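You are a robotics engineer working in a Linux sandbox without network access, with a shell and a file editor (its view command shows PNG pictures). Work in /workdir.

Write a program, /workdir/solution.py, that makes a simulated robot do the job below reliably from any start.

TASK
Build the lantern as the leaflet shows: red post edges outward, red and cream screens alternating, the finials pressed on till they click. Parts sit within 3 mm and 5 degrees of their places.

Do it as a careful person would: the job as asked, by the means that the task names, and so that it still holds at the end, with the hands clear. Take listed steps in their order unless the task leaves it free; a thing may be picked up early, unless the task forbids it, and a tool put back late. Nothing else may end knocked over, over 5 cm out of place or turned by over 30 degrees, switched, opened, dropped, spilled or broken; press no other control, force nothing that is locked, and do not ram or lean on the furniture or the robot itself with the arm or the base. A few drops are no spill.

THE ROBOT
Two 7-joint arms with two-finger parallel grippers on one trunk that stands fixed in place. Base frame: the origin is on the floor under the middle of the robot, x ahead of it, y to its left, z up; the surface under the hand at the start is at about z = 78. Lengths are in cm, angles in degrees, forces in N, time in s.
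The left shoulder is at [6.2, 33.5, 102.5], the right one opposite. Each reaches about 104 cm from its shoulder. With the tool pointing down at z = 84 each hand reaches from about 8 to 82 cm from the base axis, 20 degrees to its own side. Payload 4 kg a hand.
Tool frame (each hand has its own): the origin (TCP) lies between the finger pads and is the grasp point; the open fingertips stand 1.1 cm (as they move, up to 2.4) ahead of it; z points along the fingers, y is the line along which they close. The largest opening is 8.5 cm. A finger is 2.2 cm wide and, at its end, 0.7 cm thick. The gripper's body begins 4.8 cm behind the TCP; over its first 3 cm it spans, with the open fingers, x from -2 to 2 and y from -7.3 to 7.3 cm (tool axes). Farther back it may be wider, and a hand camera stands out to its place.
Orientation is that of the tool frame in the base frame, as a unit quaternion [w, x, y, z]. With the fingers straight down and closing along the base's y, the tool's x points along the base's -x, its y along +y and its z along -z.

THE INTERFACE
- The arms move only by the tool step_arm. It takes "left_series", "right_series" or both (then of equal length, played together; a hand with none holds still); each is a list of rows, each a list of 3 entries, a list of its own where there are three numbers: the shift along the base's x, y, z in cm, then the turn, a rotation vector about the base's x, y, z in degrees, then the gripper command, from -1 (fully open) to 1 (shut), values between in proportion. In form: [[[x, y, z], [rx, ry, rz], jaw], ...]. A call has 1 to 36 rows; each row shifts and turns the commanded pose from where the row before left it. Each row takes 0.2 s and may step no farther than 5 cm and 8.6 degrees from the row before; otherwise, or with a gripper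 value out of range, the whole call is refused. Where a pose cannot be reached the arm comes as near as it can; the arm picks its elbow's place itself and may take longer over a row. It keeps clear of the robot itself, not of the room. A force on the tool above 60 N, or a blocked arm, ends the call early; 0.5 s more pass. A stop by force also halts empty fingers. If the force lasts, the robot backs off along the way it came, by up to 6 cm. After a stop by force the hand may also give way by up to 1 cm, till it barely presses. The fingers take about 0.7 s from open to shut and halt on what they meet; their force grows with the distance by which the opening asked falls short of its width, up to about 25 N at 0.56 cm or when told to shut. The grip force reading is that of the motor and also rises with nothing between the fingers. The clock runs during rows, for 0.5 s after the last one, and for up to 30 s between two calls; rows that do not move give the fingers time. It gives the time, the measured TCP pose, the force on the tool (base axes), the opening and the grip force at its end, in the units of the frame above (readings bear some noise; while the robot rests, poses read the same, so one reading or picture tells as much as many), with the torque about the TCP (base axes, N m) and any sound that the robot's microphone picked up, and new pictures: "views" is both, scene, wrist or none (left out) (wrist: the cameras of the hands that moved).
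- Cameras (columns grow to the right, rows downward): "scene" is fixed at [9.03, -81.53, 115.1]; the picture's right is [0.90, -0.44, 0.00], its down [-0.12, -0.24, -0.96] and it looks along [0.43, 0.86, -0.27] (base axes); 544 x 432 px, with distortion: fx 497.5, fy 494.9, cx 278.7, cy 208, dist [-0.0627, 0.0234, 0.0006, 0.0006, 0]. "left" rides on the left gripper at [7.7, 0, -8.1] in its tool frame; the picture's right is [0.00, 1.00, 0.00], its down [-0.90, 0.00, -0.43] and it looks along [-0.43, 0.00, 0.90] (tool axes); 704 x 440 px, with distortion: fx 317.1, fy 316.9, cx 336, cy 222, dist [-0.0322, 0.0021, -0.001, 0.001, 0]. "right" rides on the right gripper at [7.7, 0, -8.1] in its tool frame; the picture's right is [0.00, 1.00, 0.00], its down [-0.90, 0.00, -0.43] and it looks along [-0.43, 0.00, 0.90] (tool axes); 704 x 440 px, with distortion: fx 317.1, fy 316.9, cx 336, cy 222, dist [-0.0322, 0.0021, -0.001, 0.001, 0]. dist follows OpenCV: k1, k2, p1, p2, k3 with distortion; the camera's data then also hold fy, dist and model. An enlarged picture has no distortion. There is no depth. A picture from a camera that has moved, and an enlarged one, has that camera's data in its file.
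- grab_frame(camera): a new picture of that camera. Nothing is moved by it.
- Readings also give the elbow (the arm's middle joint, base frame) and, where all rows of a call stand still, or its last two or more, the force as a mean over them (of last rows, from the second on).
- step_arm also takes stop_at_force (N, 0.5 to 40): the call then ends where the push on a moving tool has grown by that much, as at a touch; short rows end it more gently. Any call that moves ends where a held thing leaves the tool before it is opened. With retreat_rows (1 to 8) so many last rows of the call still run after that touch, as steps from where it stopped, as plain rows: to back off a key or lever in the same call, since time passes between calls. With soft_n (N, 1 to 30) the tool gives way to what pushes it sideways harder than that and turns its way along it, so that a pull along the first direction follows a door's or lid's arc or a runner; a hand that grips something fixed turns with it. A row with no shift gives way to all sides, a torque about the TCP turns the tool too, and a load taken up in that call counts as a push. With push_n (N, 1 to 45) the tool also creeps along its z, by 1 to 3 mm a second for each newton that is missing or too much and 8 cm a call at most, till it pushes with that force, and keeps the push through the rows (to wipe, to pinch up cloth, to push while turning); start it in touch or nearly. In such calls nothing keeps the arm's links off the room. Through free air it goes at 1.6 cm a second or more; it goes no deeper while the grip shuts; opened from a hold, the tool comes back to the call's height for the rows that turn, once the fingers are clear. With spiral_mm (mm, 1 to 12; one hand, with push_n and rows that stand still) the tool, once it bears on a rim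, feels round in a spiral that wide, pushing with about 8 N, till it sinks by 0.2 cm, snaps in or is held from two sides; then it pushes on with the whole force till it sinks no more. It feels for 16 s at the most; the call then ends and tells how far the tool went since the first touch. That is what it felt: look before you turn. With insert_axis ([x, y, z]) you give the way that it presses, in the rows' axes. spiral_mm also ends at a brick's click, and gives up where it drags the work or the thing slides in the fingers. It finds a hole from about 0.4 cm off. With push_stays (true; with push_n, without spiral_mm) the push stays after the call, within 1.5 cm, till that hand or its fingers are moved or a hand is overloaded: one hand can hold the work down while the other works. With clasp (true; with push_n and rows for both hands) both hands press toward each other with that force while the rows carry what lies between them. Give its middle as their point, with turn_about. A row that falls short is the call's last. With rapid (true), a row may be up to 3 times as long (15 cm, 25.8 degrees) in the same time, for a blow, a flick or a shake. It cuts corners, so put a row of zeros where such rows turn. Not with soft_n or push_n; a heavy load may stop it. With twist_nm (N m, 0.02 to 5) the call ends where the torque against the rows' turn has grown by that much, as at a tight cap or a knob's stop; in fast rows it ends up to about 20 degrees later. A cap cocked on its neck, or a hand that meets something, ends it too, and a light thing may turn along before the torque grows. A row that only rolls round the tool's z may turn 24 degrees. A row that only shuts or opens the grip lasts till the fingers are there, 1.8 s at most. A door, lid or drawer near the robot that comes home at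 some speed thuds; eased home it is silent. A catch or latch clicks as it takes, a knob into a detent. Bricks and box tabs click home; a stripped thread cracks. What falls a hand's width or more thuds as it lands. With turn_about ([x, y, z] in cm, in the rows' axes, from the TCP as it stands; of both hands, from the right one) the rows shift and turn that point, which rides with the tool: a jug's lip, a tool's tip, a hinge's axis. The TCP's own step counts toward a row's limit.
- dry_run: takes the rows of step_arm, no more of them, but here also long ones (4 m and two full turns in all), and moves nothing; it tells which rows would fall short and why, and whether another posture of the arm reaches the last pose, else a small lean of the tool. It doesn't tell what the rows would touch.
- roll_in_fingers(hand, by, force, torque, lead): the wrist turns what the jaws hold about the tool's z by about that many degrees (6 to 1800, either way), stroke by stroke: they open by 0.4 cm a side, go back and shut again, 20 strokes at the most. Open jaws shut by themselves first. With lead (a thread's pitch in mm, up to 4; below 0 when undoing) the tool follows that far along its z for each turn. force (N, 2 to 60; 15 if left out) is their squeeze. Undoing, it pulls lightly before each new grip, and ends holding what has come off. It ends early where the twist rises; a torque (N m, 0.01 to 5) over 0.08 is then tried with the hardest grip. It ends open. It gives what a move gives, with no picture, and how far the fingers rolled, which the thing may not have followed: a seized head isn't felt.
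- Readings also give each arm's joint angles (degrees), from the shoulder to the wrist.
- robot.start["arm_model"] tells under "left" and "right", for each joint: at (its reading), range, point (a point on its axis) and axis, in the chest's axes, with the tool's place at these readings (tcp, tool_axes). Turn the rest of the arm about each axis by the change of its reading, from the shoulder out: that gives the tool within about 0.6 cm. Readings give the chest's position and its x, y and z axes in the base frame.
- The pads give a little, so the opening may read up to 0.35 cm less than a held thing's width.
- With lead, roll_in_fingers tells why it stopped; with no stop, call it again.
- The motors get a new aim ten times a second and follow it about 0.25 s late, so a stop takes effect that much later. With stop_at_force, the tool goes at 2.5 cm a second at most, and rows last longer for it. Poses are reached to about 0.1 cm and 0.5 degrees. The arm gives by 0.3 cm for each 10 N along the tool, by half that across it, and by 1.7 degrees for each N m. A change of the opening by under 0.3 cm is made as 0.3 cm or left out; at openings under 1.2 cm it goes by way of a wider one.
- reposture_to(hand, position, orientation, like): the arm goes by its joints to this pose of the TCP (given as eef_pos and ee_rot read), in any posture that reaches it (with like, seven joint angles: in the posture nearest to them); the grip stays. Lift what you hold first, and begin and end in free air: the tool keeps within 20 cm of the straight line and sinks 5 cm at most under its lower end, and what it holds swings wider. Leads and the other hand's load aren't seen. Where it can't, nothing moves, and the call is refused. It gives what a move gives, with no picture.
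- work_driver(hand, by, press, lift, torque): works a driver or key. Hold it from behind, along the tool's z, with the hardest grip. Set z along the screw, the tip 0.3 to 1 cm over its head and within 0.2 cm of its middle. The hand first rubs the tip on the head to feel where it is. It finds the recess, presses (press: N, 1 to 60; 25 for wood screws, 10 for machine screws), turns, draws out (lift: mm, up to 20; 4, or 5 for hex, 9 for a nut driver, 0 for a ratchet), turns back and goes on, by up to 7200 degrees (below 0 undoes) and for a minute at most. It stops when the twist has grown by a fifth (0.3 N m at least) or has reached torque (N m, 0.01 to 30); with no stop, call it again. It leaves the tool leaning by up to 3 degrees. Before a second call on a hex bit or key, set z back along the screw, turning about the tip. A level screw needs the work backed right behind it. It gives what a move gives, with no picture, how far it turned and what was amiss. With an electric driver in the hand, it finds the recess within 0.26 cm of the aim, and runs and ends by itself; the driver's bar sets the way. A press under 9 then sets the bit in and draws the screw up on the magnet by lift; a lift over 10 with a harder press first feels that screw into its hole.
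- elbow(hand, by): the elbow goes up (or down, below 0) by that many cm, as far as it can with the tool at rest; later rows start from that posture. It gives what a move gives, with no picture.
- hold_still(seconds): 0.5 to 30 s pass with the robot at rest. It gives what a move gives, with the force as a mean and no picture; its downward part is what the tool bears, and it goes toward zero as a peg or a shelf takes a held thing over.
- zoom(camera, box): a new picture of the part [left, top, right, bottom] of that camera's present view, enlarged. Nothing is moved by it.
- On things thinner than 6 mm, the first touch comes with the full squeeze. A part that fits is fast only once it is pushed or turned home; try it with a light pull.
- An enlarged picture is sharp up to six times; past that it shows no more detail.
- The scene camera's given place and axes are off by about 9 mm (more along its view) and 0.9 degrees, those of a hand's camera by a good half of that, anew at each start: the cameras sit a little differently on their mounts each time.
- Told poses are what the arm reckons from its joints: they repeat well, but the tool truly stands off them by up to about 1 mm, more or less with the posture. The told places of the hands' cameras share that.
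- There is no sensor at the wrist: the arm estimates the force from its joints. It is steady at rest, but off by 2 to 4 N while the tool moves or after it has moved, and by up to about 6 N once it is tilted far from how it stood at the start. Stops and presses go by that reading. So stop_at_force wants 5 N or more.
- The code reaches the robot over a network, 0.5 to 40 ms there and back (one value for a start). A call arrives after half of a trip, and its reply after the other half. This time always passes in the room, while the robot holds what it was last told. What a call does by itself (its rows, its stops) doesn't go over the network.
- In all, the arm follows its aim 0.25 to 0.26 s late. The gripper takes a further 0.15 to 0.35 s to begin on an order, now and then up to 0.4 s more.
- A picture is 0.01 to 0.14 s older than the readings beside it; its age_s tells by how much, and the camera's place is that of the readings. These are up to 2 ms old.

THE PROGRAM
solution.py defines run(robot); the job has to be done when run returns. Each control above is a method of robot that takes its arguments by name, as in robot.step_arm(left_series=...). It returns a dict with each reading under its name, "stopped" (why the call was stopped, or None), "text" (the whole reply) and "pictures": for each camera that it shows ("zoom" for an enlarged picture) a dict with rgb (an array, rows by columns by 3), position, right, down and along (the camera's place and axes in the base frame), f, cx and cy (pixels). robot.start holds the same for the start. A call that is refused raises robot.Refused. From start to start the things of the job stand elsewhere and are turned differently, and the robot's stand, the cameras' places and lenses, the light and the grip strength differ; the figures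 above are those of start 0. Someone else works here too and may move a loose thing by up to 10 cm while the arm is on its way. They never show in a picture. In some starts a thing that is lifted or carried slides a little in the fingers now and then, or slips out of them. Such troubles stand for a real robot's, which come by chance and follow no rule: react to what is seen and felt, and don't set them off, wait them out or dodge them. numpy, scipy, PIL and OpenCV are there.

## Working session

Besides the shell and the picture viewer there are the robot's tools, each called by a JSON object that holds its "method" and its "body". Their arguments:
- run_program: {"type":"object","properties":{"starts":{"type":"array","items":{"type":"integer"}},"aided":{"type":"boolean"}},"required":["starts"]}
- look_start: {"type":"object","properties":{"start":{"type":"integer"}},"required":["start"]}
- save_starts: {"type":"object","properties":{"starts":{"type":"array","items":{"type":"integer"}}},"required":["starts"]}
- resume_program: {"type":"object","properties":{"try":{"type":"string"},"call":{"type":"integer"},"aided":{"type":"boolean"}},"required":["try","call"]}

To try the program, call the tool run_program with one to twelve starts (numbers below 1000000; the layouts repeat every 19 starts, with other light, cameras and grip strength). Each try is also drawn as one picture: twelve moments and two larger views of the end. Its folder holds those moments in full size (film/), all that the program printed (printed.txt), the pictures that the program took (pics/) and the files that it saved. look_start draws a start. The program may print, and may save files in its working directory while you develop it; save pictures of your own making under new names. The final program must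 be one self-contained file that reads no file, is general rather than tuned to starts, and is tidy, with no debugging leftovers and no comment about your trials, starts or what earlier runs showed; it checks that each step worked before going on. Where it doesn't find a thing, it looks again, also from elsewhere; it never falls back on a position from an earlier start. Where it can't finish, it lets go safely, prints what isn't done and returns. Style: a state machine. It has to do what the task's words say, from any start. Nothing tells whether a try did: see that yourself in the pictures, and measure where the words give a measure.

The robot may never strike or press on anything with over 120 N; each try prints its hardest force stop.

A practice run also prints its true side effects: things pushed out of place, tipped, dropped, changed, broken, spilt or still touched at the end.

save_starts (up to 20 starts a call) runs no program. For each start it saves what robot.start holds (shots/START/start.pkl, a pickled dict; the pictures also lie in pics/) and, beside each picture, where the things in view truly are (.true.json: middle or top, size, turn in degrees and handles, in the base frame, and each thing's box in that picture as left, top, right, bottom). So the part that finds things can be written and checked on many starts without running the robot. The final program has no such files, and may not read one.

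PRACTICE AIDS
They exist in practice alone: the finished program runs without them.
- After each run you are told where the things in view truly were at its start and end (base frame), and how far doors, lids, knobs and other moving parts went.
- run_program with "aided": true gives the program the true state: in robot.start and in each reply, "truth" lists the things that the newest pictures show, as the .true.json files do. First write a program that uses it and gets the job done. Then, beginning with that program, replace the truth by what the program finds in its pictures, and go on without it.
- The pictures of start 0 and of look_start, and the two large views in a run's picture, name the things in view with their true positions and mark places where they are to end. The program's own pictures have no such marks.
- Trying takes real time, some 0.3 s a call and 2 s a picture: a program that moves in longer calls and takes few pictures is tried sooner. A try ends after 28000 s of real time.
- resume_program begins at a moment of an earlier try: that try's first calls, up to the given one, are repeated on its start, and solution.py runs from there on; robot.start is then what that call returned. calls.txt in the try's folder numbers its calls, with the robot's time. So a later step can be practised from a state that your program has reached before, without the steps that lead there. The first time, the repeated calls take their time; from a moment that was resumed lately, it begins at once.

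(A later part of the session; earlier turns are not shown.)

```bash
cd /workdir; wc -l src/*.py; cat /tmp/d7.py; cat dev/dl.py
```

```text
   313 src/a_geometry.py
   191 src/b_shapes.py
   482 src/c_vision.py
   412 src/d_arm.py
   355 src/e_parts.py
   301 src/f_bench.py
   128 src/g_plan.py
   537 src/h_job.py
   140 src/z_debug.py
  2859 total
exec(open('/workdir/dev/dl.py').read())
import os,time
for f in sorted(os.listdir('/tmp/dr'))[int(sys.argv[1])::2]:
    job,kind,src,views,odd=drop(f[:-4]); b=job.bench
    if kind is RINGS: continue
    T={tuple(np.round(t['centre'])):t for v in views for t in v.truth if kind.name in t['name']}
    before=list(b.loose); t0=time.time(); b.spot_racked(kind,views); n=len(b.loose); b.spot_fallen(kind,views,job.arm.wood); o=[]
    for i,u in enumerate(b.loose):
        if u in before: continue
        m=u.pose@[-.13,0,6.25] if kind is POSTS else u.middle
        t=min(T.values(),key=lambda t:norm(m-t['centre'])); d=m-t['centre']
        o.append('%s%.0f/%d e%.1f'%('R' if i<n else 'F',u.pose.lean,t['tilt'],norm(d))+('!!!' if norm(d)>.45 else ''))
    print(f[4:-4],kind.name,'%.0fs'%(time.time()-t0),[t['tilt'] for t in odd],'lacks',b.lacks(kind),o)
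exec(open('/workdir/dev/replay.py').read().split("if __name__")[0])
def drop(name):
    d,kind,a,src,blob,pics,odd=pickle.load(open('/tmp/dr/%s.pkl'%name,'rb'))
    job=Job.__new__(Job); job.rig=Rig.__new__(Rig); job.rig.reading=pics[0][1]; _restore(job,blob); _D.job=job; views=[]
    for side,reading,r in pics:
        job.rig.reading=reading; p=list(r['pictures'].values())[0]
        v=job.arms[side].view_of(dict(p,rgb=cv2.imdecode(np.frombuffer(p['rgb'],'uint8'),1))); v.truth=r.get('truth'); views.append(v)
    return job,{'post':POSTS,'screen':SCREENS,'ring':RINGS}[kind],src,views,odd
```

```bash
cd /workdir; cat src/f_bench.py
```

```text
# ------------------------------------------------------------------ what stands on the table

SOCKETS = [placed(rectangle(-0.55, 0.55, -0.45, 0.45), 60 * k, (SOCKET_RADIUS, 0))[::-1] for k in range(6)]
BASE_LOOPS = [polygon(9.7), polygon(2.12, 12)[::-1], *SOCKETS]
RING_LOOPS = [polygon(9.8), polygon(5.73, 6, 30)[::-1], *SOCKETS]
TRAYS = {"left": (POST_TRAY, POST_BOARD), "right": (SCREEN_TRAY, SCREEN_BOARD)}
RACKS = {POSTS: [Pose.flat([x, y, RACK_TOP], -90) for x, y in RACK_PLACES],
         SCREENS: [Pose([x, y, BOARD]) for x, y in SLOT_PLACES]}
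TRAY_YAWS = range(-40, 41, 2)
BARE_WOOD = {"left": ((-18, -7), (-12, -7), (-15, 1), (-15, 7)), "right": ((-6, -8.5), (-6, 8.5), (8, -8.5), (8, 8.5))}


def patch(centre, radius, height):
    return np.array([[centre[0] + x, centre[1] + y, height]
                     for x, y in itertools.product(np.linspace(-radius, radius, 7), repeat=2)])


def find_flat(shape, loops, height, rise, yaws, views, others=()):
    """A thing whose outline lies at that height, rise over its origin; None if not seen."""
    matches = [Plan(view, height, *WORK_AREA, 0.33, others).match(loops, yaws) for view in views]
    fits = [Fit(Thing(shape, pose.raised(-rise)), views, (0.5, 0.5, 0.3, 0.4, 0.4, 2), others)
            for pose, score in matches if score > 0.25]
    thing, score = best_fit(fits) if fits else (None, 0)
    return thing.at(Pose.flat([*thing.pose.p[:2], height - rise], thing.pose.yaw)) if score > 0.6 else None


class Bench:
    """The trays, the lantern so far and the loose parts, as last seen."""

    def __init__(self):
        self.trays = {}
        self.base = None
        self.loose = []
        self.steps = leaflet()
        self.fences = []

    @property
    def seats(self):
        return [seat for step in self.steps for seat in step]

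    def seated(self, seat):
        return Thing(seat.kind.shape, self.base.pose @ seat.pose, seat.colour)

    def lantern(self):
        return [self.base] + [self.seated(seat) for seat in self.seats if seat.filled] if self.base else []

    def finished(self, place):
        """The trays and the whole lantern, its base at that pose."""
        parts = [Thing(seat.kind.shape, place @ seat.pose) for seat in self.seats if seat.kind is not CANDLES]
        return [*self.trays.values(), Thing(BASE, place), *parts]

    def top(self):
        """How high the lantern stands over its base."""
        return max([0] + [seat.pose.p[2] + seat.kind.height for seat in self.seats if seat.filled])

    def things(self):
        return [*self.trays.values(), *self.lantern(), *self.loose]

    def parts(self, kind, colour=None):
        return [part for part in self.loose if part.shape is kind.shape and part.colour == colour]

    def lacks(self, kind):
        """How many parts of that kind are still needed and not known."""
        needed = sum(seat.kind is kind and not seat.filled for seat in self.seats)
        return needed - sum(part.shape is kind.shape for part in self.loose)

    def floor_at(self, point):
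        """The height of the table, tray or base under the point."""
        heights = [TABLE_Z]
        for thing in [*self.trays.values(), *self.lantern()[:1]]:
            local = thing.pose.inv() @ point
            heights += [thing.pose.p[2] + prism.high for prism in thing.shape.prisms
                        if np.ptp(prism.plan, axis=0).min() > 3 and prism.distance(np.r_[local[:2], prism.low + 0.1]) < 0]
        return max(heights)

    def fence_in(self):
        """Keeps the hands high beside the trays and behind the base, where other things stand."""
        left, right = self.trays["left"].pose, self.trays["right"].pose
        self.fences = [Thing(Shape().solid(rectangle(-25, 40, 21, 60), 0, 11), left),
                       Thing(Shape().solid(rectangle(-20, 40, -60, -13), 0, 8), right)]
        behind = max(self.base.pose.p[0] + 13, (left @ [7.5, -11, 0])[0])
        sides = (right @ [24, 15, 0])[1], (left @ [6.5, -5, 0])[1]
        stand = Shape()
        for distance, height in ((0, 6), (4, 13), (9, 26)):
            stand.solid(rectangle(behind + distance, behind + 35, *sides), 0, height)
        self.fences.append(Thing(stand, Pose([0, 0, TABLE_Z])))

    def rack(self, kind):
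        """The parts of that kind, where their tray would hold them."""
        return [Thing(kind.shape, self.trays[kind.hand].pose @ place) for place in RACKS[kind]]

    def is_new(self, part):
        return all(other.shape is not part.shape or norm(other.middle - part.middle) > 1.5
                   for other in self.things())

    def calibrate(self, arm, kind, views):
        """Measures the arm's camera on its fingers and its tray, then notes what the tray holds."""
        racked = self.parts(kind)
        if len(views) < 3:
            raise Setback(f"the {arm.side} camera can't be brought round its tray")
        arm.gauge(views, rough=True)
        for _ in range(2):
            arm.mount = mount_by_target(self.trays[arm.side], views, self.loose, arm.mount)
            arm.gauge(views)
            self.spot_tray(arm.side, views)
        if kind is SCREENS:
            self.spot_ring(views)
        tray = self.trays[arm.side]
        bare = tray.pose @ np.vstack([patch(place, 2, BOARD) for place in BARE_WOOD[arm.side]])
        arm.wood = np.median(np.vstack([view.colours(bare, self.loose) for view in views]), axis=0)
        self.loose = [part for part in self.loose if part not in racked]
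        self.spot_racked(kind, views)
        if self.lacks(kind) > 3:
            raise Setback(f"the {arm.side} camera's pictures do not agree with its tray")

    def spot_tray(self, side, views):
        shape, board = TRAYS[side]
        tray = find_flat(shape, [board], TABLE_Z + BOARD, BOARD, TRAY_YAWS, views, self.loose)
        found = tray is not None and norm(tray.pose.p - self.trays.get(side, tray).pose.p) < 12
        if found:
            self.trays[side] = tray
        return found

    def spot(self, kind, arm, views):
        """Notes the loose parts of that kind that the arm's views show."""
        if isinstance(kind, RoundKind):
            self.spot_round(kind, arm)
        elif kind is RINGS:
            self.spot_ring(views)
        else:
            self.spot_tray(kind.hand, views)
            self.spot_racked(kind, views)
            self.spot_fallen(kind, views, arm.wood)

    def note(self, part, views, others):
        """Notes a post, or a screen whose colour shows."""
        if part.shape is SCREEN:
            part.colour = SCREENS.colour(part, views, others)
        if (part.colour or part.shape is POST) and self.is_new(part):
            self.loose.append(part)

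    def spot_racked(self, kind, views):
        """Notes the posts or screens that stand in their tray."""
        places = [part for part in self.rack(kind) if self.is_new(part)]
        for place in places:
            others = self.things() + [other for other in places if other is not place]
            others = [other for other in others if norm(other.pose.p - place.pose.p) > 1]
            part, score = kind.fit_loose(place, views, others)
            if score > kind.least_agreement:
                self.note(part, views, others)

    def spot_fallen(self, kind, views, wood):
        """Notes the posts or screens that have fallen over."""
        if self.lacks(kind) > 0 and len(views) > 1:
            others, middle = self.things(), np.mean([view.eye for view in views], axis=0)
            standing = [thing for thing in others if thing.shape not in (POST_TRAY, BASE)]
            finds = [kind.fit_loose(guess, views, others, 2.5) for guess in kind.fallen(views, wood, middle, standing)]
            solid = [thing for thing in others if thing.shape is not SCREEN_TRAY]
            for part, score in sorted(finds, key=lambda each: -each[1]):
                if score > 0.62 and self.lacks(kind) > 0 and clearance(part.balls, [Pose()], solid)[0] > -0.7:
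                    self.note(part, views, others)

    def spot_ring(self, views):
        others = [thing for thing in self.things() if thing.shape is not SCREEN_TRAY]
        finds = []
        for rest in (RING_REST, BOARD, 0):
            ring = find_flat(RING, RING_LOOPS, TABLE_Z + rest + RING_THICK, RING_THICK, range(0, 60, 3), views, others)
            if ring:
                finds.append(RINGS.fit_loose(ring, views, others))
        if finds:
            self.loose.append(max(finds, key=lambda each: each[1])[0])

    def likeness(self, kind, view, wood, middle, span, fineness):
        """A plan round the middle, and how much each cell of it looks like that kind of part."""
        others = [thing for thing in self.things() if thing.shape not in (POST_TRAY, SCREEN_TRAY, BASE)]
        plan = Plan(view, TABLE_Z + BOARD / 2 + kind.radius, *area_round(middle, span), kind.radius / fineness, others)
        if kind is FINIALS:
            plan.valid &= ~plan.behind(self.base)
        likeness = np.float32(kind.likeness(*tint(plan.rgb, wood)) * plan.valid)
        return plan, cv2.morphologyEx(likeness, cv2.MORPH_CLOSE, disc(0.7 * fineness))

    def spot_round(self, kind, arm):
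        """Notes the candle or the finials in the arm's newest picture: blobs of the right
        colour and size, each then tried in an enlarged picture, standing and lying."""
        view = arm.latest
        plan, likeness = self.likeness(kind, view, arm.wood, view.eye, 30, 6)
        blobs = cv2.GaussianBlur(likeness, (0, 0), 3.5) - cv2.GaussianBlur(likeness, (0, 0), 11)
        peaks = np.argwhere((blobs == ndimage.maximum_filter(blobs, 9)) & (blobs > 0.2))
        for peak in sorted(peaks, key=lambda at: -blobs[tuple(at)])[:len(self.parts(kind)) + self.lacks(kind) + 3]:
            point = plan.point(*peak)
            known = any(thing.hides(point[None], view.eye, 0.1)[0] for thing in self.parts(kind) + self.fences)
            if self.lacks(kind) > 0 and not known:
                match, part = self.identify(kind, arm.zoom(point, kind.close_up), arm.wood, point)
                if match > kind.least_match and self.is_new(part):
                    self.loose.append(part)

    def identify(self, kind, view, wood, point):
        """The likeliest round part on the sight line through the point, after its match."""
        plan, likeness = self.likeness(kind, view, wood, point, 4 * kind.radius, 12)
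        others, guesses, finds = self.things(), [], []
        floors = (TABLE_Z, TABLE_Z + BOARD, TABLE_Z + RACK_TOP, TABLE_Z + BASE_HEIGHT)
        for floor, direction in itertools.product(floors, (None, *range(0, 360, 15))):
            centre = at_height(view.eye, point, floor + (kind.waist if direction is None else kind.radius))
            if any(abs(self.floor_at(centre + kind.radius * heading(yaw)) - floor) < 0.06 for yaw in range(0, 360, 60)):
                part, overlap = plan.overlap(kind.resting(centre, direction), likeness, 10)
                centre = part.pose @ [0, 0, kind.waist]
                free = all(other.distance(centre) > 0.6 * kind.radius for other in others if other.shape is POST)
                if free and abs(self.floor_at(centre) - floor) < 0.06:
                    guesses.append((overlap, part))
        while guesses and len(finds) < 4:
            guess = max(guesses, key=lambda each: (not each[1].lying, each[0]))[1]
            guesses = [each for each in guesses if angle_between(each[1].pose.axis, guess.pose.axis) > 40]
            finds.append(self.match_round(kind, guess, view, plan, likeness))
        return max(finds, key=lambda each: each[0], default=(0, None))

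    def match_round(self, kind, guess, view, plan, likeness):
        """Fits a round part; gives how well its edges, its colour and its flame bear it out."""
        others = self.things()
        part, score = kind.fit_loose(guess, [view], others, 0.8)
        flame = agreement(Thing(FLAME, part.pose), [view], [*others, part]) if kind is CANDLES else 0
        return score + plan.overlap(part, likeness, 1)[1] + flame / 2, part

    def confirm(self, part, views, wood):
        """Sees whether a loose part is still there; gives it as it now shows, or forgets it."""
        kind = KIND_OF[part.shape]
        self.loose.remove(part)
        if isinstance(kind, RoundKind):
            plan, likeness = self.likeness(kind, views[-1], wood, part.middle, 4 * kind.radius, 12)
            match, part = self.match_round(kind, part, views[-1], plan, likeness)
            if match < kind.least_match + 0.25:
                afresh = self.identify(kind, views[-1], wood, part.middle)
                match, part = afresh if afresh[0] > match + 0.1 and self.is_new(afresh[1]) else (match, part)
            there = match > kind.least_match - 0.1
        else:
            part, score = kind.fit_loose(part, views, self.things())
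            there = score > kind.least_agreement
        if there:
            self.loose.append(part)
        return part if there else None

    def frame(self):
        """The lantern as one thing.  The screens have play, so they only hide."""
        shape = Shape().add(BASE, Pose())
        for seat in self.seats:
            if seat.filled:
                shape.add(seat.kind.shape, seat.pose, seat.kind in (POSTS, RINGS, FINIALS))
        return Thing(shape, self.base.pose)

    def set_base(self, pose):
        """Notes the base's pose; of its six like turns, the one nearest to the last."""
        last = self.base.pose.yaw if self.base else 0
        self.base = Thing(BASE, Pose.flat([*pose.p[:2], TABLE_Z + BASE_HEIGHT], last + wrap(pose.yaw - last, 60)))

    def refit_base(self, views, others=(), least=0.5):
        """Fits the lantern as it stands; tells whether it was about where it was thought to be."""
        frame, others = self.frame(), [*others, *self.loose]
        found, score = fit(frame, views, (0.15, 0.15, 0.04, 0.05, 0.05, 0.8), others)
        if score < 0.62:
            fits = [Fit(frame.at(frame.pose.spun(yaw)), views, (0.5, 0.5, 0.04, 0.05, 0.05, 1.5), others)
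                    for yaw in (0, -3, 3)]
            moved, better = best_fit(fits, 2)
            found, score = (moved, better) if better > score + 0.03 else (found, score)
        if score > least:
            self.set_base(found.pose)
        return score > least

    def spot_base(self, view, others=()):
        """Finds the base afresh, with whatever stands on it."""
        others, trays = [*others, *self.loose], list(self.trays.values())
        if self.base:
            fits = [Fit(each, [view], (0.4, 0.4, 0.04, 0.05, 0.05, 1.8), others) for each in sweep(self.frame(), view, trays)]
            found, score = best_fit(fits) if fits else (None, 0)
            if score > 0.5:
                self.set_base(found.pose)
                return True
        found = find_flat(BASE, BASE_LOOPS, TABLE_Z + BASE_HEIGHT, 0, range(0, 60, 3), [view], others)
        if found and all(tray.distance(found.pose.p) > 7 for tray in trays):
            self.set_base(found.pose)
            return True
        return False

    def pinned(self, seat, views, others):
        """A finial's seat, centred on the pin as it shows: first with the hole round it, then by itself."""
        pose, others = self.seated(seat).pose, [*others, self.seated(self.steps[-2][0])]
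        post, away = pose.raised(-POST_BODY - RING_THICK), unit((pose.p - views[-1].eye) * [1, 1, 0])
        guess = best_fit([Fit(Thing(PIN_IN_HOLE, post.shifted(step * away)), views[-1:], (0.1, 0.1, 0.01, 0, 0, 0), others[:-1])
                          for step in (0, -0.2, 0.2, -0.4, 0.4)], 5)[0]
        pin, score = fit(Thing(POST_PIN, guess.pose), views[-1:], (0.05, 0.05, 0.02, 0, 0, 0), others)
        return Pose([*pin.pose.p[:2], pose.p[2]], pose.R) if score > 0.5 else pose

    def is_seated(self, seat, views):
        """Whether the part shows in its seat; one that is hidden is taken on trust."""
        part = self.seated(seat)
        others = [thing for thing in self.things() if thing.shape is not part.shape
                  or norm(thing.pose.p - part.pose.p) > 0.1]
        if not traces_of(part, views, others, 0):
            return seat.filled
        found, score = fit(part, views, (0.1, 0.1, 0.15, 0.5, 0.5, 1), others, Pose(part.middle, part.pose.R))
        return score > 0.4 and norm(found.middle - part.middle) < 0.35
```

```bash
cd /workdir; cat src/e_parts.py
```

```text
# ------------------------------------------------------------ how each kind of part is handled

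class Grasp:
    """A way to take a part: the tool's pose in the part's frame, and the openings."""

    def __init__(self, tip, fingers, closing, width, spare, cost=0.0):
        self.tool = Pose(tip - fingertip(width) * fingers,
                         np.column_stack([np.cross(closing, fingers), closing, fingers]))
        self.width, self.gap, self.cost = width, min(width + spare, OPEN), cost
        self.narrowest = width      # the opening if the part turns in the grip
        self.direct = True          # fit for setting the part in, not just for moving it
        self.sag = 0.0              # how far the part could slide toward its foot and still be held


X, Y, Z = np.eye(3)
UPRIGHT = 3.5           # how far a part leans at most as it stands properly in its rack


def both_ways(tip, fingers, closing, *rest, direct=True, sag=0.0):
    """A grasp, and the same with the camera on the other side.  To set a part in, the camera
    must not be on the side of its foot."""
    grasps = [Grasp(tip, fingers, sign * closing, *rest) for sign in (1, -1)]
    for grasp in grasps:
        grasp.direct, grasp.sag = direct and grasp.tool.R[2, 0] > -0.3, sag
    return grasps


def tipped(fingers, toward, angle):
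    return math.cos(math.radians(angle)) * fingers + math.sin(math.radians(angle)) * toward


def pad_dip(angle):
    """How far a pad's corner lies under the middle of its tip when the fingers are tipped."""
    return 1.1 * abs(math.sin(math.radians(angle)))


class Kind:
    """A kind of part.  Heights are those of the part over its seat."""

    name, shape, hand = "", None, "left"
    entry = hover = 0.0     # where it begins to go in; where it waits and is looked at
    sag = 0.0               # how far it could slide down and still be held from above
    ledges = ()             # where it can come to rest other than in its seat
    approach = 0.9          # from how far over the entry it may meet something
    release = -0.4          # how far down the hand heads with it
    home = 0.75             # under this height it is in
    stand_back = 0.0        # how far beside its seat it is looked at, for a plain background
    lift = 3.0              # what frees it from where it lay
    gate = 4.0              # how far back from a grasp the fingers are clear of it
    height = 0.0
    symmetry = 360          # the least turn about z that changes nothing
    close_up = 6.0          # the size of a close look at it
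    least_agreement = 0.5

    def fit_loose(self, part, views, others, scale=1.0):
        """A loose part's pose, from a guess that is good to some millimetres."""
        raise NotImplementedError

    def grasps(self, part):
        raise NotImplementedError

    def focus(self, part):
        """What to enlarge before taking it, and how large."""
        return part.middle, self.close_up

    def nearest_turn(self, seated, held):
        """Of the like poses in a seat, the one nearest to how the part is held."""
        return min((seated.spun(yaw) for yaw in range(0, 360, self.symmetry)), key=held.angle_to)


class RoundKind(Kind):
    """A part that is round about its axis and may stand or lie."""

    symmetry = 15
    radius = waist = 0.0    # waist: the middle of its thick part along the axis
    rock = 0.0              # how far its top may be propped up as it lies

    def resting(self, centre, direction=None):
        """Standing, or lying with its top toward that heading, its waist at the centre."""
        pose = Pose(centre) if direction is None else Pose.lying(centre, direction)
        return Thing(self.shape, pose @ Pose([0, 0, -self.waist]))

    def nearest_turn(self, seated, held):
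        return Pose(seated.p, swing(held.axis, UP) @ held.R)

    def fitter(self, part, views, others, scale=1.0):
        side = 0.28 * self.radius * scale
        lying = (0.04 * self.rock, side, side, 8 * scale, self.rock, 0)
        slack = lying if part.lying else (side, side, 0.05, 1, 1, 0)
        return Fit(part, views, slack, others, part.pose @ Pose([0, 0, self.waist]))

    def fit_loose(self, part, views, others, scale=1.0):
        return best_fit([self.fitter(part, views, others, scale)])

    def from_above(self, height, width, spare):
        """Grasps on a standing part, the fingers' lowest corner at that height."""
        grasps = []
        for yaw, tilt in itertools.product(range(0, 360, 30), (0, 25, -25)):
            fingers = tipped(-Z, heading(yaw), tilt)
            tip = (height + pad_dip(tilt)) * Z + heading(yaw) * (0.45 * self.radius * np.sign(tilt))
            grasps.append(Grasp(tip, fingers, heading(yaw + 90), width, spare, abs(tilt) / 25))
            grasps[-1].sag = self.sag
        return grasps


class Candle(RoundKind):
    name, shape = "candle", CANDLE
    entry, hover, sag, gate, height, close_up = WELL_DEPTH, 5.5, 3.1, 6.0, CANDLE_HEIGHT, 13.0
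    ledges, least_match = (WELL_DEPTH,), 1.55
    radius, waist, rock = CANDLE_RADIUS, CANDLE_BODY / 2, 7.0

    def grasps(self, part):
        if not part.lying:
            return self.from_above(2.6, 3.95, 1.8)
        grasps = []
        for tilt in (30, 40, 20, 10, 0, -15, -30):
            tip = vec(-1.5 + pad_dip(tilt), 0, 3.2 if tilt >= 20 else 2.8)
            grasps += both_ways(tip, tipped(-X, -Z, tilt), Y, 3.95, 1.5, abs(tilt - 35) / 25, direct=tilt >= 20)
        return grasps

    def likeness(self, light, red, yellow):
        return ramp(yellow, -0.09, -0.2) * ramp(light, -0.55, -0.25) * ramp(red, 0.25, 0.1)


class Finial(RoundKind):
    name, shape = "finial", FINIAL
    entry, hover, release, home, gate, height = PIN - RING_THICK, 2.6, 0.4, 0.6, 2.8, FINIAL_HEIGHT
    radius, waist, rock = FINIAL_RADIUS, 1.0, 1.0
    ledges, least_agreement, least_match = (entry,), 0.42, 1.2
    nose_down = Pose().turned(turn([0, -23, 0]), vec(-FINIAL_RADIUS, 0, 1.33))

    def fit_loose(self, part, views, others, scale=1.0):
        """A lying finial rests on its side or, seldom, tipped over onto its knob."""
        level = part.at(part.pose @ self.nose_down.inv()) if part.pose.lean > 101 else part
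        found, score = super().fit_loose(level, views, others, scale)
        if part.lying and score > 0.45:
            nosed, better = super().fit_loose(level.at(level.pose @ self.nose_down), views, others, scale)
            found, score = (nosed, better) if better > score + 0.04 else (found, score)
        return found, score

    def grasps(self, part):
        if not part.lying:
            return self.from_above(0.3, 1.78, 1.0)
        grasps = []
        for tilt in (30, 40, 20, 0, -20, -35):
            low = -FINIAL_RADIUS + 0.15 + pad_dip(tilt)
            for along in ((0.8, 1.1) if tilt >= 20 else (0.75, 0.2, 1.4)):
                grasps += both_ways(vec(low, 0, along), tipped(-X, -Z, tilt), Y, 1.78, 0.9,
                                    abs(tilt - 30) / 25 + abs(along - 0.8), direct=tilt >= 20)
        return grasps + [grasp for slant in range(-75, 76, 15) for grasp in self.by_the_ends(slant)]

    def by_the_ends(self, slant):
        """Grasps that close at that angle to a lying finial's axis, to get it out of a tight place.
        At a slant it may swing round between the pads."""
        closing, across, grasps = tipped(Z, Y, slant), tipped(Y, -Z, slant), []
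        extent = np.vstack(cones(self.shape.profiles[0][0])) @ closing
        middle = (extent.min() + extent.max()) / 2 * closing + across[2] * FINIAL_HEIGHT / 2 * across
        for tilt, aside in itertools.product((0, 20, -20, 35, -35), (0, 0.5, -0.5)):
            tip = middle + (0.15 - FINIAL_RADIUS + pad_dip(tilt)) * X + (aside + tilt / 100) * across
            cost = 2 + abs(tilt) / 40 + abs(aside) + (4 + abs(math.sin(math.radians(2 * slant))) if slant else 0)
            grasps += both_ways(tip, tipped(-X, across, tilt), closing, np.ptp(extent), 0.9, cost, direct=False)
        for grasp in grasps:
            grasp.narrowest = 2 * FINIAL_RADIUS
        return grasps

    def likeness(self, light, red, yellow):
        return ramp(yellow, 0.1, 0.3) * ramp(red, 0.45, 0.3) * ramp(light, -1.9, -1.4)


class TallKind(Kind):
    """A part that stands in a rack.  One that has fallen over is taken near its foot and handed
    to the other hand, which takes it by its top."""

    centre = Pose()         # the middle of its body
    leaning = ()            # how far off it may be when it leans in the rack

    def fits(self, part, views, others, scale):
        """A fit for each way in which it may stand or lie about there."""
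        raise NotImplementedError

    def merit(self, fitted):
        return fitted.score

    def best_of(self, fits):
        hopeful = sorted((each.search(1.0) for each in fits), key=self.merit)[-8:]
        best = max((each.polish() for each in hopeful), key=self.merit)
        return best.thing, best.score

    def fit_loose(self, part, views, others, scale=1.0):
        found, score = self.best_of(self.fits(part, views, others, scale))
        if score < 0.65 and part.pose.lean < UPRIGHT:
            fits = [Fit(part.at(part.pose.spun(yaw)), views, self.leaning, others).search(1.0) for yaw in (0, 180)]
            leaning, better = self.best_of(fits)
            if better > max(score + 0.15, 0.65) and leaning.pose.lean > UPRIGHT:
                return leaning, better
        return found, score

    @staticmethod
    def by_the_side(tip, down, width, spare, cost, end=-1):
        """Grasps on a fallen part, the camera toward that end of it."""
        closing = np.cross(down, end * Z)
        grasps = [Grasp(tip - pad_dip(tilt) * down, tipped(down, Z, tilt), closing, width, spare, cost + abs(tilt) / 20)
                  for tilt in (0, 20, -20)]
        for grasp in grasps:
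            grasp.direct = False
        return grasps


class Post(TallKind):
    name, shape = "post", POST
    entry, hover, sag, lift, gate, height = TENON, 6.7, 4.6, 2.6, 7.0, POST_BODY + PIN
    ledges, centre, leaning = (TENON,), Pose([-0.13, 0, POST_BODY / 2]), (0.25, 0.25, 0.3, 7, 7, 4)

    def fits(self, part, views, others, scale):
        if part.pose.lean < UPRIGHT:
            return [Fit(part.at(part.pose.spun(yaw)), views, (0.15, 0.15, 0.03, 0.3, 0.3, 2), others) for yaw in (0, 180)]
        slack = [*scale * vec(0.15, 0.15, 0.35, 1.2, 1.2), 10]
        frames = [(part.pose @ self.centre @ Pose(R=turn([flip, 0, 0]))).spun(roll)
                  for flip in (0, 180) for roll in range(0, 360, 30)]
        return [Fit(part.at(frame @ self.centre.inv()), views, slack, others, frame) for frame in frames if frame.lean < 155]

    def merit(self, fitted):
        """Its agreement, and the share of the red edge's place that looks red."""
        part, shares = fitted.thing, []
        line = part.pose @ np.linspace([0.7, 0, 1], [0.7, 0, POST_BODY - 0.5], 30)
        for view in fitted.views:
            colours = view.colours(line + 0.12 * unit(view.eye - line), [*fitted.others, part])
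            shares += list(colours[:, 0] > 2 * colours[:, 1] + 15)
        return fitted.score + 0.5 * (np.mean(shares) if len(shares) > 8 else 0.3)

    def focus(self, part):
        return part.pose @ [0, 0, POST_BODY - 0.5], 7.0

    def grasps(self, part):
        grasps = both_ways(vec(-0.13, 0, POST_BODY - self.sag), -Z, X, 1.73, 1.6, sag=self.sag)
        if part.pose.lean > 25:
            down, body = -unit(part.pose.R[2] * [1, 1, 0]), POST.prisms[0].corners
            across = body @ np.cross(down, Z)
            tip = (across.min() + across.max()) / 2 * np.cross(down, Z) + ((body @ down).max() - 0.2) * down
            for along in (3.2, 1.6, 4.6):
                grasps += self.by_the_side(tip + along * Z, down, np.ptp(across), 1.4, abs(along - 3.2) / 2)
        for grasp in grasps:
            grasp.narrowest = 1.73
        return grasps

    @staticmethod
    def likeness(plan, wood):
        """Narrow dark streaks on yellow wood: whichever way up it lies, its red edge or a groove shows so."""
        light, _, yellow = tint(cv2.morphologyEx(plan.rgb, cv2.MORPH_CLOSE, disc(1 / plan.cell)), wood)
        return ramp(light - tint(plan.rgb, wood)[0], 0.12, 0.4) * ramp(yellow, 0, 0.15) * ramp(light, -1.3, -0.9) * plan.valid

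    def fallen(self, views, wood, middle, others):
        """First guesses at the posts that lie round the middle."""
        plans = [Plan(view, TABLE_Z + 2, *area_round(middle, 35), 0.15, others) for view in views]
        lines = find_lines([(plan, self.likeness(plan, wood)) for plan in plans], POST_BODY)
        return [Thing(POST, pose.raised(-0.7) @ self.centre.inv()) for merit, pose in lines[:4] if merit > 0.25]


class Screen(TallKind):
    name, shape, hand = "screen", SCREEN, "right"
    entry, hover, height, symmetry, close_up = POST_BODY, POST_BODY + PIN + 5.5, SCREEN_HEIGHT, 180, 12.0
    sag, gate, approach, home, stand_back = 5.0, 5.7, PIN + 0.9, 1.0, 1.2
    ledges, centre, leaning = (POST_BODY, POST_BODY + PIN), Pose([0, 0, SCREEN_HEIGHT / 2]), (0.3, 0.8, 0.8, 2, 8, 3)
    upended = centre @ Pose(R=turn([180, 0, 0])) @ centre.inv()

    def fits(self, part, views, others, scale):
        if part.pose.lean < UPRIGHT:
            return [Fit(part, views, (0.08, 0.25, 0.03, 0.15, 1.0, 0.7), others)]
        return [Fit(part, views, (0.2, 0.2, 0.2, 1.5, 1.5, 1.5), others, part.pose @ self.centre)]

    def focus(self, part):
        return part.pose @ [0, 0, SCREEN_HEIGHT], 10.0

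    def grasps(self, part):
        grasps = [grasp for sag in (self.sag, self.sag - 1.2)
                  for grasp in both_ways(vec(0, 0, SCREEN_HEIGHT - sag), -Z, X, 0.39, 1.3, 2 * (self.sag - sag), sag=sag)]
        sides = ((X, 0.9, SCREEN_WIDTH, 0), (X, 0.12, SCREEN_WIDTH, 1), (Y, -0.7, 0.39, 0))
        for (axis, depth, width, cost), end, along in itertools.product(sides, (-1, 1), (2.6, 4.2)):
            if part.pose.lean > 25 and abs(part.pose.R[2] @ axis) > 0.4:
                down = -np.sign(part.pose.R[2] @ axis) * axis
                tip = self.centre.p + end * along * Z + depth * down
                grasps += self.by_the_side(tip, down, width, 1.5, cost + along / 4, end)[:1 if 0 < depth < 0.2 else 3]
        return grasps

    def fallen(self, views, wood, middle, others):
        """First guesses at the screens whose panels show whole in one of the views."""
        guesses = []
        for view in views:
            for frame in find_rectangles(view, SCREEN_WIDTH - 1.2, SCREEN_HEIGHT - 1.2):
                part = Thing(SCREEN, frame @ self.centre.inv())
                part = part if frame.lean < 90 else part.at(part.pose @ self.upended)
                fresh = all(norm(frame.p - guess.frame.p) > 1.5 or abs(frame.R[:, 0] @ guess.start.R[:, 0]) < 0.98
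                            for guess in guesses)
                if fresh and -2 < part.corners[:, 2].min() - TABLE_Z < 6:
                    sight = Pose(frame.p, swing(UP, view.eye - frame.p))
                    guesses.append(Fit(part, views, (0.2, 0.2, 1, 5, 5, 1.5), others, sight))
        return [guess.search(1.0).search(0.7).polish().thing for guess in guesses]

    @staticmethod
    def colour(part, views, others):
        """"red" or "cream", or None where too little of its panel shows."""
        grid = itertools.product((-0.25, 0.25), np.linspace(-2.5, 2.5, 9), np.linspace(3, 10.6, 12))
        points = part.pose @ list(grid)
        facing = [view for view in views if abs(unit(view.eye - part.middle) @ part.pose.R[:, 0]) > 0.15]
        colours = np.vstack([np.zeros((0, 3))] + [view.colours(points, [*others, part]) for view in facing])
        if len(colours) < 20:
            return None
        red = np.mean(colours[:, 0] > 1.7 * colours[:, 1])
        return "red" if red > 0.55 else "cream" if red < 0.4 else None


class Ring(Kind):
    name, shape, hand = "ring", RING, "right"
    entry, hover, gate, height, symmetry, close_up = PIN, 3.2, 2.5, RING_THICK, 60, None
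    ledges = (PIN,)

    def fit_loose(self, part, views, others, scale=1.0):
        return fit(part, views, (0.25 * scale, 0.25 * scale, 0.05, 0.2, 0.2, 1.5 * scale), others)

    def grasps(self, part):
        grasps = []
        for yaw, (depth, cost) in itertools.product(range(30, 360, 60), ((-0.6, 0), (0.15, 2))):
            grasps += both_ways(6.8 * heading(yaw) + depth * Z, -Z, heading(yaw), 3.33, 2.0, cost)
        return grasps


CANDLES, POSTS, SCREENS, RINGS, FINIALS = Candle(), Post(), Screen(), Ring(), Finial()
KIND_OF = {kind.shape: kind for kind in (CANDLES, POSTS, SCREENS, RINGS, FINIALS)}


class Seat:
    """Where a part belongs, in the base's frame."""

    def __init__(self, kind, radius, yaw, height, colour=None):
        self.kind, self.colour = kind, colour
        self.pose = Pose.flat(radius * heading(yaw) + height * UP, yaw)
        self.filled = self.pressed = False
        self.failures = self.misses = self.relays = 0
        self.awkward = []           # poses of the hand from which the part would not go in

    @property
    def name(self):
        return f"{self.colour} {self.kind.name}" if self.colour else self.kind.name


def leaflet():
    """The leaflet's steps, each a list of seats."""
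    return [[Seat(CANDLES, 0, 0, -WELL_DEPTH)],
            [Seat(POSTS, SOCKET_RADIUS, yaw, 0) for yaw in range(0, 360, 60)],
            [Seat(SCREENS, BAY_RADIUS, yaw, 0, "red") for yaw in range(30, 360, 120)],
            [Seat(SCREENS, BAY_RADIUS, yaw, 0, "cream") for yaw in range(90, 360, 120)],
            [Seat(RINGS, 0, 0, POST_BODY)],
            [Seat(FINIALS, SOCKET_RADIUS, yaw, POST_BODY + RING_THICK) for yaw in range(0, 360, 60)]]
```

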